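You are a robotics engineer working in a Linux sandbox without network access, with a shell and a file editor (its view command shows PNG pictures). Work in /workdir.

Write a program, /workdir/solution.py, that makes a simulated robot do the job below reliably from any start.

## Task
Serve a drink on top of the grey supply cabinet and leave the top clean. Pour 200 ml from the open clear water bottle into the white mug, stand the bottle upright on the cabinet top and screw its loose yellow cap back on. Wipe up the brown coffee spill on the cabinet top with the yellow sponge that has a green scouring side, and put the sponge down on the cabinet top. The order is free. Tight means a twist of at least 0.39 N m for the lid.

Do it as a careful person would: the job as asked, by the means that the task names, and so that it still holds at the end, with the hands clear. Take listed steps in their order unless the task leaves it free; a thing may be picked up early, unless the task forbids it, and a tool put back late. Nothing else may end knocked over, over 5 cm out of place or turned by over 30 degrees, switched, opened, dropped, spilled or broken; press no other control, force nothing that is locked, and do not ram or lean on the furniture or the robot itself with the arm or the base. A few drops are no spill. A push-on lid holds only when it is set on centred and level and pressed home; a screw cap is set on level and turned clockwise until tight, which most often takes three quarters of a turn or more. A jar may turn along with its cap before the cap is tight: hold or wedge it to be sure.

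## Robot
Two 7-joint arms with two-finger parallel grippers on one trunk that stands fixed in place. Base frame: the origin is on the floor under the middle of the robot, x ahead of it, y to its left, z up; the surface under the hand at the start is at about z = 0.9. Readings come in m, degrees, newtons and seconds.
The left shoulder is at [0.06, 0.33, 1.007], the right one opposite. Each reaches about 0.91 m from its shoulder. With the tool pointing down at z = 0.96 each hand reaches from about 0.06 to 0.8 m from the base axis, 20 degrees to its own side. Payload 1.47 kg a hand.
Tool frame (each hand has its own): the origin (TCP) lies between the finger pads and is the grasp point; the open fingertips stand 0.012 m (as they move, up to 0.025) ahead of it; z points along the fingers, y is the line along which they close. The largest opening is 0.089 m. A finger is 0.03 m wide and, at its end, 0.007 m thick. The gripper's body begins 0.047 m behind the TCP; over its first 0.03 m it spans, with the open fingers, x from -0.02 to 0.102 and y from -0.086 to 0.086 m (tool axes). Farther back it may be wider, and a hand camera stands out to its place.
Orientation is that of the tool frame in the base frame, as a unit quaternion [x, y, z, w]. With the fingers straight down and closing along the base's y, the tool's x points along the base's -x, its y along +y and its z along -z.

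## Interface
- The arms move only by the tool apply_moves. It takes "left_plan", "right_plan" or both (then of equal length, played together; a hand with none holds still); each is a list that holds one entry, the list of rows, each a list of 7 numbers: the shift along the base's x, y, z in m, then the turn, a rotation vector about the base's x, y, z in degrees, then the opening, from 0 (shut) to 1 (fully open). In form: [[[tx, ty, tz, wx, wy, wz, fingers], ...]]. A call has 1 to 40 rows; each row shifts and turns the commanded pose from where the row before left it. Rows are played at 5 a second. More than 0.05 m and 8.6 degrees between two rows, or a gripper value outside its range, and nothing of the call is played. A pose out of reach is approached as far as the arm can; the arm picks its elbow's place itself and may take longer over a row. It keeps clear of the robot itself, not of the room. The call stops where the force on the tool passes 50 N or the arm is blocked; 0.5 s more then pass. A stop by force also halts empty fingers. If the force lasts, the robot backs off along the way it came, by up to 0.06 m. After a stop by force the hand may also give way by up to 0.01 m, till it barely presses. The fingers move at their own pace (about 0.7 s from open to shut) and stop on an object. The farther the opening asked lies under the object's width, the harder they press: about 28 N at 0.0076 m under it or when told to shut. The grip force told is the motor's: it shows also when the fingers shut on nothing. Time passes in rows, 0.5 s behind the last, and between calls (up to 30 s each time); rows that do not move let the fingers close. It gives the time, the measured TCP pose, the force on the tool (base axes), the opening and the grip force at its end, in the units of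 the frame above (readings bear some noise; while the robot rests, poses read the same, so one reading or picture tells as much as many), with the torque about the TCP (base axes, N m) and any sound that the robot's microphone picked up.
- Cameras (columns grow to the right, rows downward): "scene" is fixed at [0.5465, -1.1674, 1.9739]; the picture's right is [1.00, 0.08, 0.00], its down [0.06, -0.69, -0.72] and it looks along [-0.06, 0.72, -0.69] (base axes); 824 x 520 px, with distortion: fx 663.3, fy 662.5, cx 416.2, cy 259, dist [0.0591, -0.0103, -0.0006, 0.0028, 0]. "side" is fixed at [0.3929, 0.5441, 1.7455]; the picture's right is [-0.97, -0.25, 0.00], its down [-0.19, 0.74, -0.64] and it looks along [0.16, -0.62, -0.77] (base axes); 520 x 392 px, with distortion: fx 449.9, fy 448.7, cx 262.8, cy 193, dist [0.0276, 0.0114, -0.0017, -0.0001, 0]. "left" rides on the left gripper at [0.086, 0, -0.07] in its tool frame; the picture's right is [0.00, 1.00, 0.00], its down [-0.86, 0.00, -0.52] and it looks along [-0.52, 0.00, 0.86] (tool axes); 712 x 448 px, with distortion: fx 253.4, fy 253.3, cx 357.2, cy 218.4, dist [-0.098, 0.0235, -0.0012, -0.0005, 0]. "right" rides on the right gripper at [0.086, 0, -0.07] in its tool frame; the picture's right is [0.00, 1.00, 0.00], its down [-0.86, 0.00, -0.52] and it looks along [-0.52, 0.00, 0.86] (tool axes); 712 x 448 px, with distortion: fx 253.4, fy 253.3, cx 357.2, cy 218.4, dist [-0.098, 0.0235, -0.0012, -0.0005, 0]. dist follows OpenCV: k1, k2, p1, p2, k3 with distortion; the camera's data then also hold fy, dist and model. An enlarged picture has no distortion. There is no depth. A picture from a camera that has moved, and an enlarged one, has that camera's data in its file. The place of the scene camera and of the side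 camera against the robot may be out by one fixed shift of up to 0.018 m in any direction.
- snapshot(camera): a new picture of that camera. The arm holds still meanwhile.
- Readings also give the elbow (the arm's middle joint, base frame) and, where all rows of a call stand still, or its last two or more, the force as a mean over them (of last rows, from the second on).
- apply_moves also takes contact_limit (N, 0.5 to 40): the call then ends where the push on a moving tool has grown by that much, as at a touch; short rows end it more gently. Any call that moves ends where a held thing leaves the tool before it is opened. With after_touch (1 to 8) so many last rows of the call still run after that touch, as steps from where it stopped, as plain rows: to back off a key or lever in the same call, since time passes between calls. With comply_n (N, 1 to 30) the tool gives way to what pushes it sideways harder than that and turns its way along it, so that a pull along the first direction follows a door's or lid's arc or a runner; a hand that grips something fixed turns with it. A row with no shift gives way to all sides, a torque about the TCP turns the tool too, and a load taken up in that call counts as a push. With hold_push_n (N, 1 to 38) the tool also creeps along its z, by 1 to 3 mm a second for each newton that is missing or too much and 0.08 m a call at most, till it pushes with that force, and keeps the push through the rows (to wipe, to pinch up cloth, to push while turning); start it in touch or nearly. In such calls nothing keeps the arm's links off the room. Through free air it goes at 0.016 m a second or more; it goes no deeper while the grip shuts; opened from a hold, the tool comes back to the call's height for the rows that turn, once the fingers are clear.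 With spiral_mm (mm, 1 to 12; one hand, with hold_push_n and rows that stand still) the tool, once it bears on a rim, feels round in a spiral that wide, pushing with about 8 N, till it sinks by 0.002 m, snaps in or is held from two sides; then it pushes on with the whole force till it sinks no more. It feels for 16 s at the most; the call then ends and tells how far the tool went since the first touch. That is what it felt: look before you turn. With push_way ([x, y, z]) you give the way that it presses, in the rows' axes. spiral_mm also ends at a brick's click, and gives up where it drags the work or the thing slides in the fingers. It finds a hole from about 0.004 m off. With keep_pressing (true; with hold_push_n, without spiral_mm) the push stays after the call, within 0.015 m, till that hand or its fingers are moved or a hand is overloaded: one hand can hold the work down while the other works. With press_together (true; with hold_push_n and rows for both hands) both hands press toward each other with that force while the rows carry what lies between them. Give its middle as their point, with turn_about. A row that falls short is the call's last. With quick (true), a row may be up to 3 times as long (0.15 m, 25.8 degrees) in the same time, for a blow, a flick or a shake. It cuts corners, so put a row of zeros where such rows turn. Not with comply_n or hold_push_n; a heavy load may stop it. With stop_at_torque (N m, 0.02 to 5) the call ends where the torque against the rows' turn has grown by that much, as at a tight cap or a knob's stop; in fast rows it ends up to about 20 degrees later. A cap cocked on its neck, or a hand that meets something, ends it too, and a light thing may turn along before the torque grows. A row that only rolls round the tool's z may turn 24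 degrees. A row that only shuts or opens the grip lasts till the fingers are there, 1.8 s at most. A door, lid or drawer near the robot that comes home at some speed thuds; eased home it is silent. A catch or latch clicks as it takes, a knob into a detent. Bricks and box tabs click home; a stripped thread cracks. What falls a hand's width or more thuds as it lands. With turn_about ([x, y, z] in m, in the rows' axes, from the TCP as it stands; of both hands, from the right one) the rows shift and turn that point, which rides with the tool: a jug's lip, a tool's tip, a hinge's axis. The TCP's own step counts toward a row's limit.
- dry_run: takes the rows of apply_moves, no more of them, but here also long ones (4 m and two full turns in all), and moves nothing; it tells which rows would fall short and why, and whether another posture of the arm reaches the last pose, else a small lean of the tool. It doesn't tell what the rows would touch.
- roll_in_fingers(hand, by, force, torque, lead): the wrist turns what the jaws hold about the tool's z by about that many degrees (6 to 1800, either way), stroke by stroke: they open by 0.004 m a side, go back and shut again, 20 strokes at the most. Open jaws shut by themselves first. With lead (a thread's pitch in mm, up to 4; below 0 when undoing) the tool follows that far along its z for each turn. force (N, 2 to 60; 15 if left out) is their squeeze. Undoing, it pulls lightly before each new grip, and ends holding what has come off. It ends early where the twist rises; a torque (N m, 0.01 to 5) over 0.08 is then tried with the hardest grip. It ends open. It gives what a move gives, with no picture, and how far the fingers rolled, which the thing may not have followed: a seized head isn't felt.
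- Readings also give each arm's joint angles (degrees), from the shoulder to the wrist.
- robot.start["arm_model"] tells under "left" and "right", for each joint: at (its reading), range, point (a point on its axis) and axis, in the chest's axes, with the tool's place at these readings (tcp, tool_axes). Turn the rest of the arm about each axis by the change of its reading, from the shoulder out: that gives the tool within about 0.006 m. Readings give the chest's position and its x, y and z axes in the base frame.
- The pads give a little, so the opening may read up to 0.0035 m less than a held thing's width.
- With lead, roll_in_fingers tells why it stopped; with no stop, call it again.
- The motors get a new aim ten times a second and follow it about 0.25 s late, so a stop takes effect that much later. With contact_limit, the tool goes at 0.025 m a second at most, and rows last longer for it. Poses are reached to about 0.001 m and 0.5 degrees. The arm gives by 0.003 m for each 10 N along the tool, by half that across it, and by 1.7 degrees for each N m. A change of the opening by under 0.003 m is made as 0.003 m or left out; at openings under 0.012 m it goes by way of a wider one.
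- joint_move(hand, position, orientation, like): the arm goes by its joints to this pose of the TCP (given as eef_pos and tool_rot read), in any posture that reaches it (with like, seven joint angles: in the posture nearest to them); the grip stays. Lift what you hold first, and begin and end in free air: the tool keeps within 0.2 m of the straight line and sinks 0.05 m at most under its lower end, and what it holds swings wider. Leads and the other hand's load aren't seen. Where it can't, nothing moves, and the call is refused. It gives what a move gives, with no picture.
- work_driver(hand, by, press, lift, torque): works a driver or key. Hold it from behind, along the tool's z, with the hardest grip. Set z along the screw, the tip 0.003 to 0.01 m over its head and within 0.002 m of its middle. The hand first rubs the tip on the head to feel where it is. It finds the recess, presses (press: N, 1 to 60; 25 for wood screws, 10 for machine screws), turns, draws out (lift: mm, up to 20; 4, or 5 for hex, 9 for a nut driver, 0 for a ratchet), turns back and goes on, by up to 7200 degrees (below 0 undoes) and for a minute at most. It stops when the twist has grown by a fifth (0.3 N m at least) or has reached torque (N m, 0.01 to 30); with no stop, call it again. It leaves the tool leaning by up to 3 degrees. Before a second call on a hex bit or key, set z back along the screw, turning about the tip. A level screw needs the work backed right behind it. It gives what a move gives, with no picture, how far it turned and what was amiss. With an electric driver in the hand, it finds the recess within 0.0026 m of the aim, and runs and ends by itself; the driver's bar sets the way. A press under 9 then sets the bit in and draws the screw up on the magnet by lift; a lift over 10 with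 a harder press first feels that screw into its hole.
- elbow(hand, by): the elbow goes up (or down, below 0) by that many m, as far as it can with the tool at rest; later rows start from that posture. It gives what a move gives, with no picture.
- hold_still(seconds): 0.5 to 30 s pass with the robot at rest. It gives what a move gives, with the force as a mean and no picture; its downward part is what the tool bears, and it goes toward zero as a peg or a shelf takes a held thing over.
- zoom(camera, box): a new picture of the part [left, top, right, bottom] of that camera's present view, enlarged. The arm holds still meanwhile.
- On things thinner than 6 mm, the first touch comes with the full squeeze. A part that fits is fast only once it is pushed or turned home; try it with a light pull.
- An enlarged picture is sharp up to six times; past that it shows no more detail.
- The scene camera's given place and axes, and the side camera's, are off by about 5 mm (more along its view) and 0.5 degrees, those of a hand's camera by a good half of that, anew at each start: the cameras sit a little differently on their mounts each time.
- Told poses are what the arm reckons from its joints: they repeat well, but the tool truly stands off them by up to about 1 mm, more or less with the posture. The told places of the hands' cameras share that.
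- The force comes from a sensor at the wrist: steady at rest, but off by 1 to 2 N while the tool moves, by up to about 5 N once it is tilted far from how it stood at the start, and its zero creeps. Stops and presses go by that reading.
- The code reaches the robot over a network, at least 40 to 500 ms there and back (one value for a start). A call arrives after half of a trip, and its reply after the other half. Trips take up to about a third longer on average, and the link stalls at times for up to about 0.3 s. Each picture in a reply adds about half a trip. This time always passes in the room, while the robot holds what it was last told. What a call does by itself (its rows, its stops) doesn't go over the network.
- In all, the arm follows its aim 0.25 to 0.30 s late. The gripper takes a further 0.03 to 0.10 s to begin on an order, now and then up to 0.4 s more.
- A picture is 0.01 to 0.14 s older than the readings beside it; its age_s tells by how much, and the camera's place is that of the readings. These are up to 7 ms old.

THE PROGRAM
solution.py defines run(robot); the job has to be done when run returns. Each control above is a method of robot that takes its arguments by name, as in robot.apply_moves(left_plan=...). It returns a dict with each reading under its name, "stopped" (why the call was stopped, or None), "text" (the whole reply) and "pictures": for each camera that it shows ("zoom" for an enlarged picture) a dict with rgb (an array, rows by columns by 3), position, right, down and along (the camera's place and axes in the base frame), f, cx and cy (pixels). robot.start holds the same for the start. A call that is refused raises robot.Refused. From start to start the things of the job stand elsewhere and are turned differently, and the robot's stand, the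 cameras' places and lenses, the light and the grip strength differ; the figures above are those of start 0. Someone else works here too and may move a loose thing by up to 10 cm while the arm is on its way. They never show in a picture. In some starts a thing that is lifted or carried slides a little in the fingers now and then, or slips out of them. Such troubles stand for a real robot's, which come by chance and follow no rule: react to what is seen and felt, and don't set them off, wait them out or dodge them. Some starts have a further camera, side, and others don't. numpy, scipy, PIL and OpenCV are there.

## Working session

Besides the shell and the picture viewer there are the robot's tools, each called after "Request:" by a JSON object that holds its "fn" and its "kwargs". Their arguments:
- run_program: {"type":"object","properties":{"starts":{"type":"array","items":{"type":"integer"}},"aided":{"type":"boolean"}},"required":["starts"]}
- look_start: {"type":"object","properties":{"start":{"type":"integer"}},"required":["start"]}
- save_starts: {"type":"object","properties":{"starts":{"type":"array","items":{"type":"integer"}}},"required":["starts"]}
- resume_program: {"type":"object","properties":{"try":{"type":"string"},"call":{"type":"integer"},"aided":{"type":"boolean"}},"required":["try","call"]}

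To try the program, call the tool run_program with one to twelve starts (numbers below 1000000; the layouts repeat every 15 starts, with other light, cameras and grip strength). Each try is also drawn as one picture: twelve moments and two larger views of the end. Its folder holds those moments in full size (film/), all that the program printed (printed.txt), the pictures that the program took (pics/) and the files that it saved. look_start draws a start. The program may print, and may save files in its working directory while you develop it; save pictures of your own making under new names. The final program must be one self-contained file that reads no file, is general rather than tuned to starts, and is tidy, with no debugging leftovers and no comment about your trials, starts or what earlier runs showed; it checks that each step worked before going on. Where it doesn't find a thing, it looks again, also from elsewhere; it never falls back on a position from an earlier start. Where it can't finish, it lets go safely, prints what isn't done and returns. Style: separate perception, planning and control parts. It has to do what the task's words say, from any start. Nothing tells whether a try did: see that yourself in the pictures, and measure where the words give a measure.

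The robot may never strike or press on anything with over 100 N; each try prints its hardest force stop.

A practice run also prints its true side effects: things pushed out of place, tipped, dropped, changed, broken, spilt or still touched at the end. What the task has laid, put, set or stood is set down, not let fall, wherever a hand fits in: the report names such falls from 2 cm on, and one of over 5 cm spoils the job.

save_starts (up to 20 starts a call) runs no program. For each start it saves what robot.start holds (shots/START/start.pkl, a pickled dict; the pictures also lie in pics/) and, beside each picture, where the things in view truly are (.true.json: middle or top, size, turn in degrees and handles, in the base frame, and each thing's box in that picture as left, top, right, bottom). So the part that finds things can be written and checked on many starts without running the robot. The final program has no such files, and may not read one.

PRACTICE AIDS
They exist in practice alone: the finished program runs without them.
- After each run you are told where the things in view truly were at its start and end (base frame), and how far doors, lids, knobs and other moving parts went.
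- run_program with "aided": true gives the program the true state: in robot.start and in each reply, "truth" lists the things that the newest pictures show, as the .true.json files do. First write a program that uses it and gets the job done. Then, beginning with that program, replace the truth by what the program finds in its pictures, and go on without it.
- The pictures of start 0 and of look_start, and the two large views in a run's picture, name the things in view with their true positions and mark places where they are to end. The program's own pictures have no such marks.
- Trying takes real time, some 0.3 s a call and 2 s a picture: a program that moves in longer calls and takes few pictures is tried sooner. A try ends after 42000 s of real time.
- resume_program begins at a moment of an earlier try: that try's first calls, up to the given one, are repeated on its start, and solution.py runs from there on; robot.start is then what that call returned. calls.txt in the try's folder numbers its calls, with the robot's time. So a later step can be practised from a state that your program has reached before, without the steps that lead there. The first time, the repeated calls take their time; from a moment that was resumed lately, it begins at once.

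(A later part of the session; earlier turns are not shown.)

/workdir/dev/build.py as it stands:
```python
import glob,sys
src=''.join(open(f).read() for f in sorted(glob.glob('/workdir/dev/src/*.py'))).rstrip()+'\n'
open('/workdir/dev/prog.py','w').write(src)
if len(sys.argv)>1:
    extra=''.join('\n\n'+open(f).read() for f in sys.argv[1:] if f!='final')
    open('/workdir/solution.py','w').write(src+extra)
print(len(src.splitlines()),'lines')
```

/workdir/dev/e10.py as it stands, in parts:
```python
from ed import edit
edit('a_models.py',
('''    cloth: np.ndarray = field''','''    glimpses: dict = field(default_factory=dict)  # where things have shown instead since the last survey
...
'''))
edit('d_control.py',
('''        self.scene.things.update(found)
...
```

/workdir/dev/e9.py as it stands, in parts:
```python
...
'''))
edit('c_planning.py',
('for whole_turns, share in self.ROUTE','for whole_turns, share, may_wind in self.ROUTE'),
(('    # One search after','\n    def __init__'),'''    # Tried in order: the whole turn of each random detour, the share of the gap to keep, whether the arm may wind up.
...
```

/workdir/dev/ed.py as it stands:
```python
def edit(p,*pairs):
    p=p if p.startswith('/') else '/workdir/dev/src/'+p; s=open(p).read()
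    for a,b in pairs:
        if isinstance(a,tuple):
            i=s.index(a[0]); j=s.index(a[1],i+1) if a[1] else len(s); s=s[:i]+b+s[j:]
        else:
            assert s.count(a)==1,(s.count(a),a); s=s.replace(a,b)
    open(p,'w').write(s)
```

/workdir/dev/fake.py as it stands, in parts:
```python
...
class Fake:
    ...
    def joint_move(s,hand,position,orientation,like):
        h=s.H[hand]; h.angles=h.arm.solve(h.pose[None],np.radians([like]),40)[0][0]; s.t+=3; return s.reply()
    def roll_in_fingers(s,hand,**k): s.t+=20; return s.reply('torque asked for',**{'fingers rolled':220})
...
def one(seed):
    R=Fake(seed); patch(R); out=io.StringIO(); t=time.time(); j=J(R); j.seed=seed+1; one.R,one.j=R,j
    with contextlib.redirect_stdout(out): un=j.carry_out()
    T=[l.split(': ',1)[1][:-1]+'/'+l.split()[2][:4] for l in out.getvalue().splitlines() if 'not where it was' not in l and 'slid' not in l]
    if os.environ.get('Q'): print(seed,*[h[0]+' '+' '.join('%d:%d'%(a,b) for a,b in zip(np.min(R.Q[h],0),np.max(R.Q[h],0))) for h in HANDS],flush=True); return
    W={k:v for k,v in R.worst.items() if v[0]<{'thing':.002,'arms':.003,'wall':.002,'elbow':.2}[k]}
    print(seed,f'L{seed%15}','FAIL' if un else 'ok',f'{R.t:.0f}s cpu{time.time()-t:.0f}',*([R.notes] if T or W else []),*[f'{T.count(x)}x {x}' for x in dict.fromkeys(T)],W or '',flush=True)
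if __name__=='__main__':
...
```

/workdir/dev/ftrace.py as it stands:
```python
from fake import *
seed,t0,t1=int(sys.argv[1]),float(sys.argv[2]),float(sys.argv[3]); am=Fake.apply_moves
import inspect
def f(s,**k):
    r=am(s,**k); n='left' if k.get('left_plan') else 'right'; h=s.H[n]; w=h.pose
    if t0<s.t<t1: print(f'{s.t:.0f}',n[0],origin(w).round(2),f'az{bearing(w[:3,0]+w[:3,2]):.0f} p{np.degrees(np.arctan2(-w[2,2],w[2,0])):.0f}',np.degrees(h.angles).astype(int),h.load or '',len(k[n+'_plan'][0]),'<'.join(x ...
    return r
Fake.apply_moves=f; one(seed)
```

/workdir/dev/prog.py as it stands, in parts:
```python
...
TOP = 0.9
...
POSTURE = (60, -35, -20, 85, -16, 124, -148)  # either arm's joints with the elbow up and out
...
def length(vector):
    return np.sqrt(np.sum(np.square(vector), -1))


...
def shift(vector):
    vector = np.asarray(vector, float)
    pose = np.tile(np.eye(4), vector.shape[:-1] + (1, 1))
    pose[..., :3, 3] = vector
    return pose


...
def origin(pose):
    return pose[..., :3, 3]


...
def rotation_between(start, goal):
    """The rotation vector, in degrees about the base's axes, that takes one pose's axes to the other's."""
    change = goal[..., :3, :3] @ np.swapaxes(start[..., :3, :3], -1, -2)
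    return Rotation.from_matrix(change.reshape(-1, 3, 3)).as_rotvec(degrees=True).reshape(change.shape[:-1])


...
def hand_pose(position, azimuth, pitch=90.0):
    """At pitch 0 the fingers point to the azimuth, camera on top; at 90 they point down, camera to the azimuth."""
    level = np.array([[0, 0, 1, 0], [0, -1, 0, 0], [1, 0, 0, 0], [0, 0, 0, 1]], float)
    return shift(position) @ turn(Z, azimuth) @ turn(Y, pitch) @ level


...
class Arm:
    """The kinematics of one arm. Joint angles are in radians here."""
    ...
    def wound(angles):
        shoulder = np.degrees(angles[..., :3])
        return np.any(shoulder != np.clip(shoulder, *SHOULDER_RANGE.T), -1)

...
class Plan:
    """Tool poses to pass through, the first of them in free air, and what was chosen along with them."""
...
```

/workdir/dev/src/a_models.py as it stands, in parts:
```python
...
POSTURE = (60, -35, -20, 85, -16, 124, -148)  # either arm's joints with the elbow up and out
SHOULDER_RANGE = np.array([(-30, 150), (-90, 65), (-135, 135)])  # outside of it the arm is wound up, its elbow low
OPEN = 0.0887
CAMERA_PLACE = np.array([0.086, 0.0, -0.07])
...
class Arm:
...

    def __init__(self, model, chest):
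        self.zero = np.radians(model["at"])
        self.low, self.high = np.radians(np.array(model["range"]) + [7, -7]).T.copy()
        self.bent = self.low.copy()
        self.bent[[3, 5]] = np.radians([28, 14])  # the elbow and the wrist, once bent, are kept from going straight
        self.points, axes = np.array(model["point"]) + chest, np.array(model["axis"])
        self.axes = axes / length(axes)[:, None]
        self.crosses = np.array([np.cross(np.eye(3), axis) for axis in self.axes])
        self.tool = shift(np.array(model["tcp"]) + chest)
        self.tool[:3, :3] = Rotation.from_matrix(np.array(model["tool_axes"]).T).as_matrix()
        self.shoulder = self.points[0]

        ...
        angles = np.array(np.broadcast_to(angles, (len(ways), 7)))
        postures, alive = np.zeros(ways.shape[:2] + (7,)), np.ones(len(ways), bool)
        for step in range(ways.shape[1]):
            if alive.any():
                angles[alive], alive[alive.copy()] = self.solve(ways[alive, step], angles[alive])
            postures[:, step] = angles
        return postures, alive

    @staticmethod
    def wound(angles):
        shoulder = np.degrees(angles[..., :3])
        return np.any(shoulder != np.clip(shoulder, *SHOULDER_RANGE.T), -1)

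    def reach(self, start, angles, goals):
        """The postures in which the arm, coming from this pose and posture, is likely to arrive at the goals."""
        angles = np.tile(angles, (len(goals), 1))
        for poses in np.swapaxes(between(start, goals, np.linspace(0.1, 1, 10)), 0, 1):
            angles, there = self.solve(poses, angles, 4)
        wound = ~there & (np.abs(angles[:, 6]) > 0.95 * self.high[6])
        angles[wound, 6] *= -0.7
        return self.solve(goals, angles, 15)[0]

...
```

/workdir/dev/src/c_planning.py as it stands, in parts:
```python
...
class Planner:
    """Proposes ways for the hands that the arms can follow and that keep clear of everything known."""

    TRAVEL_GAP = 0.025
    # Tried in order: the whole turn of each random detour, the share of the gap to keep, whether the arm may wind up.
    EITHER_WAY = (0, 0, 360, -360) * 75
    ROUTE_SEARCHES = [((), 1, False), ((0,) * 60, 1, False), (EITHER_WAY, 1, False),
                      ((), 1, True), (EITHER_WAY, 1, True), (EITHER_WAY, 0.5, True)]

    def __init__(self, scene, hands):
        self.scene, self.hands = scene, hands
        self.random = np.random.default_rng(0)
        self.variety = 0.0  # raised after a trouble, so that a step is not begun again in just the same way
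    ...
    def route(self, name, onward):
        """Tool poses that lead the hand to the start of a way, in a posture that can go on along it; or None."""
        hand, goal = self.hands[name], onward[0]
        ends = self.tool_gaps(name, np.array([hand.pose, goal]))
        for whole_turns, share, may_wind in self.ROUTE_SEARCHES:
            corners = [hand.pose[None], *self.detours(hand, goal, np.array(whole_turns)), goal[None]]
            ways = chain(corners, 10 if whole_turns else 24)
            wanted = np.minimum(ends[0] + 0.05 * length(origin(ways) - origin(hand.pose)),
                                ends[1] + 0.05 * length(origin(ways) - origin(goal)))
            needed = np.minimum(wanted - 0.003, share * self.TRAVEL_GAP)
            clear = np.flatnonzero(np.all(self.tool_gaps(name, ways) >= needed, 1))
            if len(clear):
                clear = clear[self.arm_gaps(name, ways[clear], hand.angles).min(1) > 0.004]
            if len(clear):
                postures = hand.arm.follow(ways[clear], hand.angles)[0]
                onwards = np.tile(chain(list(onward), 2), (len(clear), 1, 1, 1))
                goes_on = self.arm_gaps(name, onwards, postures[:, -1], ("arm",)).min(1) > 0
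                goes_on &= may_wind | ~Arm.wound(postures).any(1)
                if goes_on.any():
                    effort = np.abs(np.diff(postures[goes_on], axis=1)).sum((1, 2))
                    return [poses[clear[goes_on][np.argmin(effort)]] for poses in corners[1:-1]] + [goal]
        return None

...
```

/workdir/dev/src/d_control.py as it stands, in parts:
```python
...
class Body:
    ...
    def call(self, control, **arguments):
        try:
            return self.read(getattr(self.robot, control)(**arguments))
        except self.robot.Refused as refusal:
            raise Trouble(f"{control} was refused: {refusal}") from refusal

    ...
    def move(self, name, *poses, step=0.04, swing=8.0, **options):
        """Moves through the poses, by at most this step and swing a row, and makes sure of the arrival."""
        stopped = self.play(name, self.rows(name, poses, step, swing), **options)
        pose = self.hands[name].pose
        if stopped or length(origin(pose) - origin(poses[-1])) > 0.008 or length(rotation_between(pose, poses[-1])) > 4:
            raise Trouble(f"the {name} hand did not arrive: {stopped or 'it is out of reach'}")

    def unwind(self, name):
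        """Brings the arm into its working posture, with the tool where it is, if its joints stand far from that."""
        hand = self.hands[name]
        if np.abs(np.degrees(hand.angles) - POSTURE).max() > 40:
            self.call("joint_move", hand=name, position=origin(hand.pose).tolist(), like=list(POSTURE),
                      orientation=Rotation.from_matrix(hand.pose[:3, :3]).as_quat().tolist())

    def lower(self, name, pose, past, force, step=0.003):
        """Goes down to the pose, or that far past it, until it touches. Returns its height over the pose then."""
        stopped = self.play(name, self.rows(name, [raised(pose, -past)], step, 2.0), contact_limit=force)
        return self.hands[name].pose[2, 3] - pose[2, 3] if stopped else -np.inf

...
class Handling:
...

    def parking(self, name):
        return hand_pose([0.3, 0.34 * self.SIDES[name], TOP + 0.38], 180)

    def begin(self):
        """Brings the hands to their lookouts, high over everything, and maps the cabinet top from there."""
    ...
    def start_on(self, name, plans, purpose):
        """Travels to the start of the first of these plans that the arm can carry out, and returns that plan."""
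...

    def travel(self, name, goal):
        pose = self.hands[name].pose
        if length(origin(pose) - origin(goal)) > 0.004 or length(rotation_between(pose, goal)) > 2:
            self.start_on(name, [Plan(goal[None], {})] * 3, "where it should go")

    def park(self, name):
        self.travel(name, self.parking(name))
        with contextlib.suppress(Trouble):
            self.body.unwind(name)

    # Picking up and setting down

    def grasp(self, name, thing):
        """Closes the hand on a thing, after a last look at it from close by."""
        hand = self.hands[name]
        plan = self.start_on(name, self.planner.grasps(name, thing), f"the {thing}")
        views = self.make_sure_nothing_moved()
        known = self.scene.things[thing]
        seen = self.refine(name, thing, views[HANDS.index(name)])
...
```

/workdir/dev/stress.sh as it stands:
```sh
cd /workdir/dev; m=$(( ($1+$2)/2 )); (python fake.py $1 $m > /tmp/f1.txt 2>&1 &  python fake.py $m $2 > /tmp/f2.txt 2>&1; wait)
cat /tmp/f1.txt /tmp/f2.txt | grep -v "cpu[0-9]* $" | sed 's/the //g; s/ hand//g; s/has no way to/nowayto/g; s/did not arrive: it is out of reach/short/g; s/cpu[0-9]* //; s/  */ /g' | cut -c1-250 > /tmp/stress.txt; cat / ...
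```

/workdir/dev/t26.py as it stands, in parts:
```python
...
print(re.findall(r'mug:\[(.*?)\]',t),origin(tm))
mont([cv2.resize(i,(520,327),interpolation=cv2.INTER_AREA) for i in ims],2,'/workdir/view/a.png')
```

```bash
cd /workdir/dev; cp prog.py ../keep/v11_prog.py; grep -h -A1 JOINT_MOVE ../data/034_start8[01]/trace.txt | cut -c1-200 | head -8; cat > e11.py <<'EOF'
from ed import edit
edit('d_control.py',
(('''    def unwind(self, name):''','''    def lower('''),'''    def stands_at(self, name, goal, distance=0.004, angle=2.0):
        pose = self.hands[name].pose
        return length(origin(pose) - origin(goal)) < distance and length(rotation_between(pose, goal)) < angle

    def unwind(self, name, pose):
        """Brings the arm by its joints into its working posture, with the tool at a pose close to its present one."""
        self.call("joint_move", hand=name, position=origin(pose).tolist(), like=list(POSTURE),
                  orientation=Rotation.from_matrix(pose[:3, :3]).as_quat().tolist())

'''),
('''        pose = self.hands[name].pose
        if stopped or length(origin(pose) - origin(poses[-1])) > 0.008 or length(rotation_between(pose, poses[-1])) > 4:
''','''        if stopped or not self.stands_at(name, poses[-1], 0.008, 4.0):
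'''),
('''    def parking(self, name):
        return hand_pose([0.3, 0.34 * self.SIDES[name], TOP + 0.38], 180)

''',''),
(('''    def travel(self''','''    # Picking up'''),'''    def travel(self, name, goal):
        if not self.body.stands_at(name, goal):
            self.start_on(name, [Plan(goal[None], {})] * 3, "where it should go")

    def park(self, name):
        """Takes the hand up and aside. The last of its turn, near the wrist's end, is made while the arm unwinds."""
        place = [0.3, 0.34 * self.SIDES[name], TOP + 0.38]
        if not self.body.stands_at(name, hand_pose(place, 180)):
            self.travel(name, hand_pose(place, -145 * self.SIDES[name]))
            with contextlib.suppress(Trouble):
                self.body.unwind(name, hand_pose(place, 180))

'''))
edit('/workdir/dev/fake.py',("h=s.H[hand]; h.angles=h.arm.solve","h=s.H[hand]; h.pose=shift(position); h.pose[:3,:3]=Rotation.from_quat(orientation).as_matrix(); h.angles=h.arm.solve"),
("W or '',flush","W or '','wound '*bool(Arm.wound(np.radians(R.Q['left']+R.Q['right'])).any()),flush"))
EOF
python e11.py; python build.py; python lint.py; sed -i 's/cpu\[0-9\]\* \$"/cpu[0-9]* *$"/' stress.sh; rm /tmp/stress.txt; bash stress.sh 30 270
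```

```text
[57 95s] JOINT_MOVE t: 95.3 left_eef_pos: [0.2987, 0.3401, 1.2799] left_tool_rot: [0.001, 1.0, 0.0, 0.001] left_force: [0.0, 0.2, 0.0] left_ft_torque: [-0.05, 0.01, -0.01] left_gripper_width: 0.0716 l
[57 95s]      l [0.2987 0.3401 1.2799] [  60  -37  -26   88  -19  125 -152] w0.0716/0 [0.  0.2 0. ]  
--
[200 238s] JOINT_MOVE t: 237.5 left_eef_pos: [0.2999, 0.3402, 1.2805] left_tool_rot: [-0.001, 1.0, -0.003, 0.002] left_force: [0.0, 0.0, -0.4] left_ft_torque: [0.0, 0.01, 0.01] left_gripper_width: 0.0
[200 238s]      l [0.2999 0.3402 1.2805] [  59  -37  -26   88  -18  125 -153] w0.0716/0 [ 0.   0.  -0.4]  
1874 lines
1874 lines; over 120: 0 over 130: []
Still running in the background as job /tmp/bash_jobs.1000/c9db0a3bdcb7 (pid 11226).
```

```bash
for i in $(seq 114); do [ -f /tmp/stress.txt ] && break; sleep 5; done
```

```text
(no output)
```

```bash
for i in $(seq 114); do [ -f /tmp/stress.txt ] && break; sleep 5; done; cat /tmp/stress.txt
```

```text
31 L1 ok 302s wound 
33 L3 ok 338s ['moved cap [ 0.48 -0.07]@217'] 1x right nowayto where it should go/wipi 
36 L6 ok 306s [] 1x right nowayto where it should go/pour wound 
45 L0 ok 289s wound 
46 L1 ok 292s wound 
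48 L3 ok 335s wound 
49 L4 ok 335s ['moved mug [ 0.72 -0.12]@203'] {'elbow': (0.181, '52s right[ 84 85 -165 117 40 109 -42]')} wound 
63 L3 ok 329s wound 
71 L11 ok 291s wound 
78 L3 ok 320s wound 
79 L4 ok 426s ['moved cap [ 0.42 -0.14]@21'] 1x right nowayto where it should go/wipi wound 
83 L8 ok 331s wound 
85 L10 ok 365s wound 
92 L2 ok 308s wound 
93 L3 ok 334s ['moved bottle [ 0.49 -0.01]@210'] {'thing': (0.001, '222s left bottle')} wound 
94 L4 ok 416s wound 
101 L11 ok 315s wound 
106 L1 FAIL 595s ['moved mug [0.51 0.01]@14'] 8x left nowayto spill/wipi 8x top is still stained/leav 
124 L4 ok 333s wound 
136 L1 ok 364s [] 1x right short/pour wound 
138 L3 ok 344s wound 
139 L4 ok 394s wound 
154 L4 ok 412s wound 
156 L6 ok 359s wound 
157 L7 ok 305s ['moved bottle [ 0.42 -0.02]@193'] 1x bottle is not under/scre 
160 L10 ok 287s wound 
161 L11 ok 367s ['moved bottle [0.42 0.02]@173'] {'elbow': (0.171, '172s right[ 152 86 -151 143 102 73 -63]')} wound 
168 L3 ok 411s [] {'elbow': (0.163, '50s right[ 98 87 -142 116 53 71 9]')} wound 
169 L4 ok 335s wound 
183 L3 ok 427s ['moved bottle [ 0.46 -0.03]@222'] 1x right short/wipi wound 
184 L4 ok 334s wound 
186 L6 ok 324s ['moved bottle [ 0.49 -0.05]@172'] {'elbow': (0.176, '173s right[ 115 84 -144 108 54 71 3]')} wound 
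193 L13 ok 361s ['moved sponge [0.4 0.06]@73'] {'elbow': (0.18, '137s right[ 108 82 -133 129 67 57 -20]')} wound 
198 L3 ok 338s wound 
199 L4 ok 331s wound 
201 L6 ok 308s wound 
212 L2 ok 382s wound 
213 L3 ok 328s wound 
214 L4 ok 323s wound 
216 L6 ok 301s [] {'elbow': (0.177, '173s right[ 141 84 -140 141 90 51 -57]')} wound 
220 L10 ok 383s wound 
225 L0 ok 372s ['moved bottle [ 0.34 -0.07]@178'] {'elbow': (0.182, '90s right[ 94 74 -86 105 129 23 -58]')} wound 
226 L1 ok 289s ['moved mug [0.54 0.02]@168'] 1x right nowayto where it should go/pour wound 
229 L4 ok 348s ['moved mug [ 0.72 -0.02]@214'] 1x right nowayto where it should go/wipi wound 
231 L6 ok 340s ['moved bottle [ 0.51 -0.03]@196'] 1x bottle is not under/scre wound 
235 L10 FAIL 635s ['moved mug [ 0.51 -0.01]@21'] 7x left nowayto spill/wipi 8x top is still stained/leav 
239 L14 ok 335s wound 
240 L0 ok 377s [] 1x right short/pour wound 
243 L3 ok 331s wound 
244 L4 ok 341s wound 
254 L14 ok 424s wound 
258 L3 ok 368s ['moved cap [ 0.55 -0.17]@215'] 1x right nowayto where it should go/wipi wound 
259 L4 ok 331s wound 
240
```

```bash
cd /workdir/dev; python ftrace.py 49 8 58 2>&1 | tr -s ' ' | grep -v " l " | cut -c1-110; python ftrace.py 216 95 180 2>&1 | tr -s ' ' | grep -v " l \|stream" | cut -c1-110
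```

```text
9 r [ 0.3 -0.34 1.28] az145 p90 [ 32 -31 -16 88 -9 121 -132] 5 start_on<travel<park<begin
16 r [ 0.35 -0.18 1.28] az180 p90 [ 64 -16 -25 77 -7 117 -144] 5 start_on<travel<survey<survey
25 r [ 0.51 -0.18 1.01] az65 p0 [ 71 -13 -79 144 96 69 -145] 17 start_on<grasp<pick_up<relocate
27 r [ 0.51 -0.18 1.01] az65 p0 [ 72 -12 -80 144 96 70 -145] 1 grasp<pick_up<relocate<clear_around
29 r [ 0.55 -0.09 1.01] az65 p0 [ 113 -17 -104 135 108 57 -150] 10 grasp<pick_up<relocate<clear_around
32 r [ 0.55 -0.09 1.01] az65 p0 [ 113 -17 -104 135 108 57 -150] bottle 2 grip<grasp<pick_up<relocate
33 r [ 0.55 -0.09 1.01] az65 p0 [ 113 -17 -104 135 108 57 -150] bottle 2 grip<grasp<pick_up<relocate
35 r [ 0.55 -0.09 1.05] az65 p0 [ 93 -5 -85 135 111 64 -141] bottle 5 pick_up<relocate<clear_around<wipe_up
39 r [ 0.61 -0.11 1.05] az65 p0 [ 121 -21 -111 123 100 53 -141] bottle 3 start_on<set_down<relocate<clear_arou
41 r [ 0.61 -0.11 1.04] az65 p0 [ 123 -24 -113 123 100 52 -143] bottle 2 set_down<relocate<clear_around<wipe_u
43 r [ 0.61 -0.11 1.01] az65 p0 [ 125 -28 -115 123 100 51 -147] bottle 13 set_down<relocate<clear_around<wipe_
45 r [ 0.61 -0.11 1.01] az65 p0 [ 125 -28 -115 123 100 51 -147] 2 let_go<set_down<relocate<clear_around
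46 r [ 0.57 -0.19 1.01] az65 p0 [ 109 -18 -114 131 94 65 -143] 6 let_go<set_down<relocate<clear_around
48 r [ 0.57 -0.18 1.25] az89 p4 [ 103 -10 -109 100 76 88 -106] 6 start_on<travel<park<wipe_up
52 r [ 0.29 -0.34 1.25] az-29 p56 [ 84 85 -165 117 40 109 -42] 17 start_on<travel<park<wipe_up
57 r [ 0.3 -0.34 1.28] az145 p90 [ 138 31 -161 88 11 121 -164] 21 start_on<travel<park<wipe_up
49 L4 ok 335s cpu8 ['moved mug [ 0.72 -0.12]@203'] {'elbow': (0.181, '52s right[ 84 85 -165 117 40 109 -42]')}
95 r [ 0.51 -0.13 1.05] az65 p0 [ 75 -26 -69 143 99 49 -144] bottle 5 pick_up<serve<attempt<carry_out
99 r [ 0.57 -0. 1.13] az80 p0 [ 127 -19 -105 114 91 53 -125] bottle 7 start_on<carry_out<serve<attempt
108 r [ 0.58 -0. 1.02] az38 p0 [ 138 -35 -115 116 89 49 -78] bottle 16 tilt_to<carry_out<serve<attempt
111 r [ 0.58 -0. 1.01] az36 p-0 [ 138 -35 -116 117 89 48 -70] bottle 7 tilt_to<carry_out<serve<attempt
139 r [ 0.57 -0. 1.01] az36 p-0 [ 138 -35 -115 117 89 49 -64] bottle 3 tilt_to<carry_out<serve<attempt
152 r [ 0.57 -0. 1.13] az80 p0 [ 127 -19 -105 114 91 53 -125] bottle 20 tilt_to<carry_out<serve<attempt
162 r [0.47 0.02 1.05] az80 p-0 [ 104 -10 -81 136 108 59 -142] bottle 6 start_on<set_down<serve<attempt
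164 r [0.47 0.02 1.04] az80 p0 [ 114 -5 -92 136 111 65 -143] bottle 2 set_down<serve<attempt<carry_out
166 r [0.47 0.02 1.01] az80 p-0 [ 126 -15 -103 136 108 59 -150] bottle 13 set_down<serve<attempt<carry_out
168 r [0.47 0.02 1.01] az80 p-0 [ 126 -15 -103 136 108 59 -150] 2 let_go<set_down<serve<attempt
169 r [ 0.45 -0.06 1.01] az80 p-0 [ 108 10 -104 145 106 89 -142] 6 let_go<set_down<serve<attempt
173 r [ 0.4 -0.08 1.26] az35 p14 [ 141 84 -140 141 90 51 -57] 8 start_on<travel<survey<survey
178 r [ 0.37 -0.11 1.27] az-176 p89 [ 153 7 -127 68 8 116 -155] 20 start_on<travel<survey<survey
179 r [ 0.35 -0.18 1.28] az-180 p90 [ 151 20 -143 77 13 118 -167] 2 start_on<travel<survey<survey
216 L6 ok 301s cpu9 [] {'elbow': (0.177, '173s right[ 141 84 -140 141 90 51 -57]')} wound 
```

```bash
cd /workdir/dev; cat > e12.py <<'EOF'
from ed import edit
edit('a_models.py',(('SHOULDER_RANGE =','OPEN = 0'),''),(('''
    @staticmethod
    def wound''','''
    def reach('''),''))
edit('c_planning.py',
('for whole_turns, share, may_wind in self.ROUTE','for whole_turns, share in self.ROUTE'),
(('    # Tried in order','\n    def __init__'),'''    # Tried in order: the whole turn of each random detour, and the share of the travel gap to keep.
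    ROUTE_SEARCHES = [((), 1), ((0,) * 60, 1), ((0, 0, 360, -360) * 100, 1), ((0, 0, 360, -360) * 100, 0.5)]
'''),
('''                goes_on &= may_wind | ~Arm.wound(postures).any(1)
''',''))
edit('d_control.py',
(('''    def unwind(self, name, pose):''','''    def lower('''),'''    def unwind(self, name):
        """Brings the arm into its working posture, with the tool where it is, if its joints stand far from that."""
        hand = self.hands[name]
        if np.abs(np.degrees(hand.angles) - POSTURE).max() > 40:
            self.call("joint_move", hand=name, position=origin(hand.pose).tolist(), like=list(POSTURE),
                      orientation=Rotation.from_matrix(hand.pose[:3, :3]).as_quat().tolist())

'''),
(('''    def park(self''','''    # Picking up'''),'''    def park(self, name):
        self.travel(name, hand_pose([0.3, 0.34 * self.SIDES[name], TOP + 0.38], 180))
        with contextlib.suppress(Trouble):
            self.body.unwind(name)

'''))
edit('/workdir/dev/fake.py',("'wound '*bool(Arm.wound(np.radians(R.Q['left']+R.Q['right'])).any()),",""))
EOF
python e12.py; python build.py; python lint.py
cd ..; for d in data/02[4-9]_* data/03[0-4]*; do n=$(grep -c "TRUTH mug" $d/trace.txt 2>/dev/null); [ "$n" -gt 1 ] 2>/dev/null && { echo == $d; grep -B3 "TRUTH mug" $d/trace.txt | grep -v "TRUTH [swl]\|^--" | cut -c1-130 | head -9; }; done
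```

```text
1864 lines
1864 lines; over 120: 0 over 130: []
== data/028_start13
[1 2s] TRUTH mug [0.53  0.038 0.947] 0
[94 186s] < follow_slip 0.0071,30.0848
[94 186s] > let_go right
[95 188s] TRUTH mug [0.543 0.093 0.947] 0
== data/028_start23
[1 2s] TRUTH mug [ 0.68  -0.098  0.947] 0
[181 259s] < follow_slip 0.0000,40.9813
[181 259s] tilt 73.4->0.0 served 0.0 total 317 flow 0.0
[182 264s] TRUTH mug [ 0.682 -0.094  0.947] 0
== data/028_start27
[1 2s] TRUTH mug [0.53  0.038 0.947] 0
[76 118s] < follow_slip 0.0000,41.1930
[76 118s] tilt 63.6->0.0 served 0.0 total 407 flow 0.0
[77 123s] TRUTH mug [0.529 0.033 0.947] 0
== data/028_start29
[1 2s] TRUTH mug [0.53  0.038 0.947] 0
[114 197s]      r [ 0.5097 -0.0994  1.1349] [  34   -5  -34  131   98   85 -129] w0.0563/13 [ 1.3 -0.2 -3. ]  
[115 199s] TRUTH mug [0.531 0.054 0.948] 0
[115 199s]      r [ 0.508  -0.0972  1.0639] [  31    9  -35  131  101   99 -138] w0.0571/15 [ 1.3 -2.7  0.2]  
[115 199s] < start_on [ 0.5083 -0.0949  1.0232]{}
[115 199s] > make_sure_nothing_moved
[116 199s] TRUTH mug [0.531 0.057 0.947] 0
[243 334s] > follow_slip right
[244 334s] < follow_slip 0.0300,9.6649
== data/030_start45
[1 2s] TRUTH mug [0.527 0.111 0.947] 0
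[68 118s]      r [0.4278 0.0345 1.1352] [  38   14  -26  108   86  107 -121] w0.0577/13 [-1.8 -0.2 -4.6]  
[68 118s] < start_on [0.4296 0.0362 1.1149]{azimuth:30, spin:90, lift:0.0000}
[68 118s] > start_on left _ a view into the mug
[70 122s] TRUTH mug [0.51  0.053 0.947] 0
[70 122s]      l [0.5653 0.2312 1.0324] [  18   22  -34   90   55  102 -126] w0.0707/0 [ 0.6 -0.8 -0.3]  
[70 122s] < start_on [0.565  0.2308 1.0326]{}
[70 122s] > make_sure_nothing_moved
[71 122s] TRUTH mug [0.509 0.051 0.947] 0
```

```bash
cd /workdir/dev; rm /tmp/stress.txt; bash stress.sh 30 270
```

```text
Still running in the background as job /tmp/bash_jobs.1000/09005d1c2d7e (pid 11697).
```

```bash
for i in $(seq 114); do [ -f /tmp/stress.txt ] && break; sleep 5; done
```

```text
(no output)
```

```bash
for i in $(seq 114); do [ -f /tmp/stress.txt ] && break; sleep 5; done; cat /tmp/stress.txt
```

```text
33 L3 ok 320s ['moved cap [ 0.48 -0.07]@212'] 1x right short/wipi 
34 L4 ok 347s ['moved mug [ 0.64 -0.11]@197'] 1x left nowayto cap/scre 
65 L5 ok 399s ['moved bottle [ 0.38 -0.09]@171'] 1x left nowayto where it should go/scre 
78 L3 ok 310s ['moved mug [ 0.65 -0.05]@204'] 1x right short/wipi 
93 L3 ok 308s ['moved bottle [ 0.49 -0.01]@200'] {'thing': (0.001, '209s left bottle')}
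161 L11 ok 344s ['moved bottle [0.42 0.02]@165'] {'elbow': (0.172, '160s right[ 119 86 -156 130 50 102 -59]')}
183 L3 ok 409s ['moved bottle [ 0.46 -0.03]@219'] 1x right short/wipi 
213 L3 ok 319s ['moved mug [ 0.72 -0.1 ]@201'] 1x right short/wipi 
220 L10 ok 274s [] {'elbow': (0.198, '171s right[ 81 -81 -25 157 -47 52 -12]')}
261 L6 ok 367s ['moved bottle [ 0.44 -0.04]@159'] {'elbow': (0.182, '198s right[ 134 82 -131 125 58 55 -13]')}
240
```

```bash
cd /workdir/dev; python build.py final; cp prog.py ../keep/v12_prog.py; cat > ends.py <<'EOF'
import sys,glob,cv2,numpy as np
ims=[]
for d in sorted(glob.glob(f'/workdir/runs/{sys.argv[1]}_start*'),key=lambda d:int(d.split('start')[1])):
    i=cv2.imread(sorted(glob.glob(d+'/film/*.png'))[-1]); h,w=i.shape[:2]
    i=cv2.resize(i[int(h*.28):,int(w*.1):int(w*.75)],(400,280),interpolation=cv2.INTER_CUBIC); i=cv2.convertScaleAbs(i,alpha=1.4)
    cv2.putText(i,d.split('start')[1],(5,20),0,.7,(0,255,255),2); ims.append(i)
ims+=[0*ims[0]]*(-len(ims)%4)
cv2.imwrite('/workdir/view/a.png',np.vstack([np.hstack(ims[k:k+4]) for k in range(0,len(ims),4)]))
EOF
python ends.py 035
```

```text
1864 lines
```

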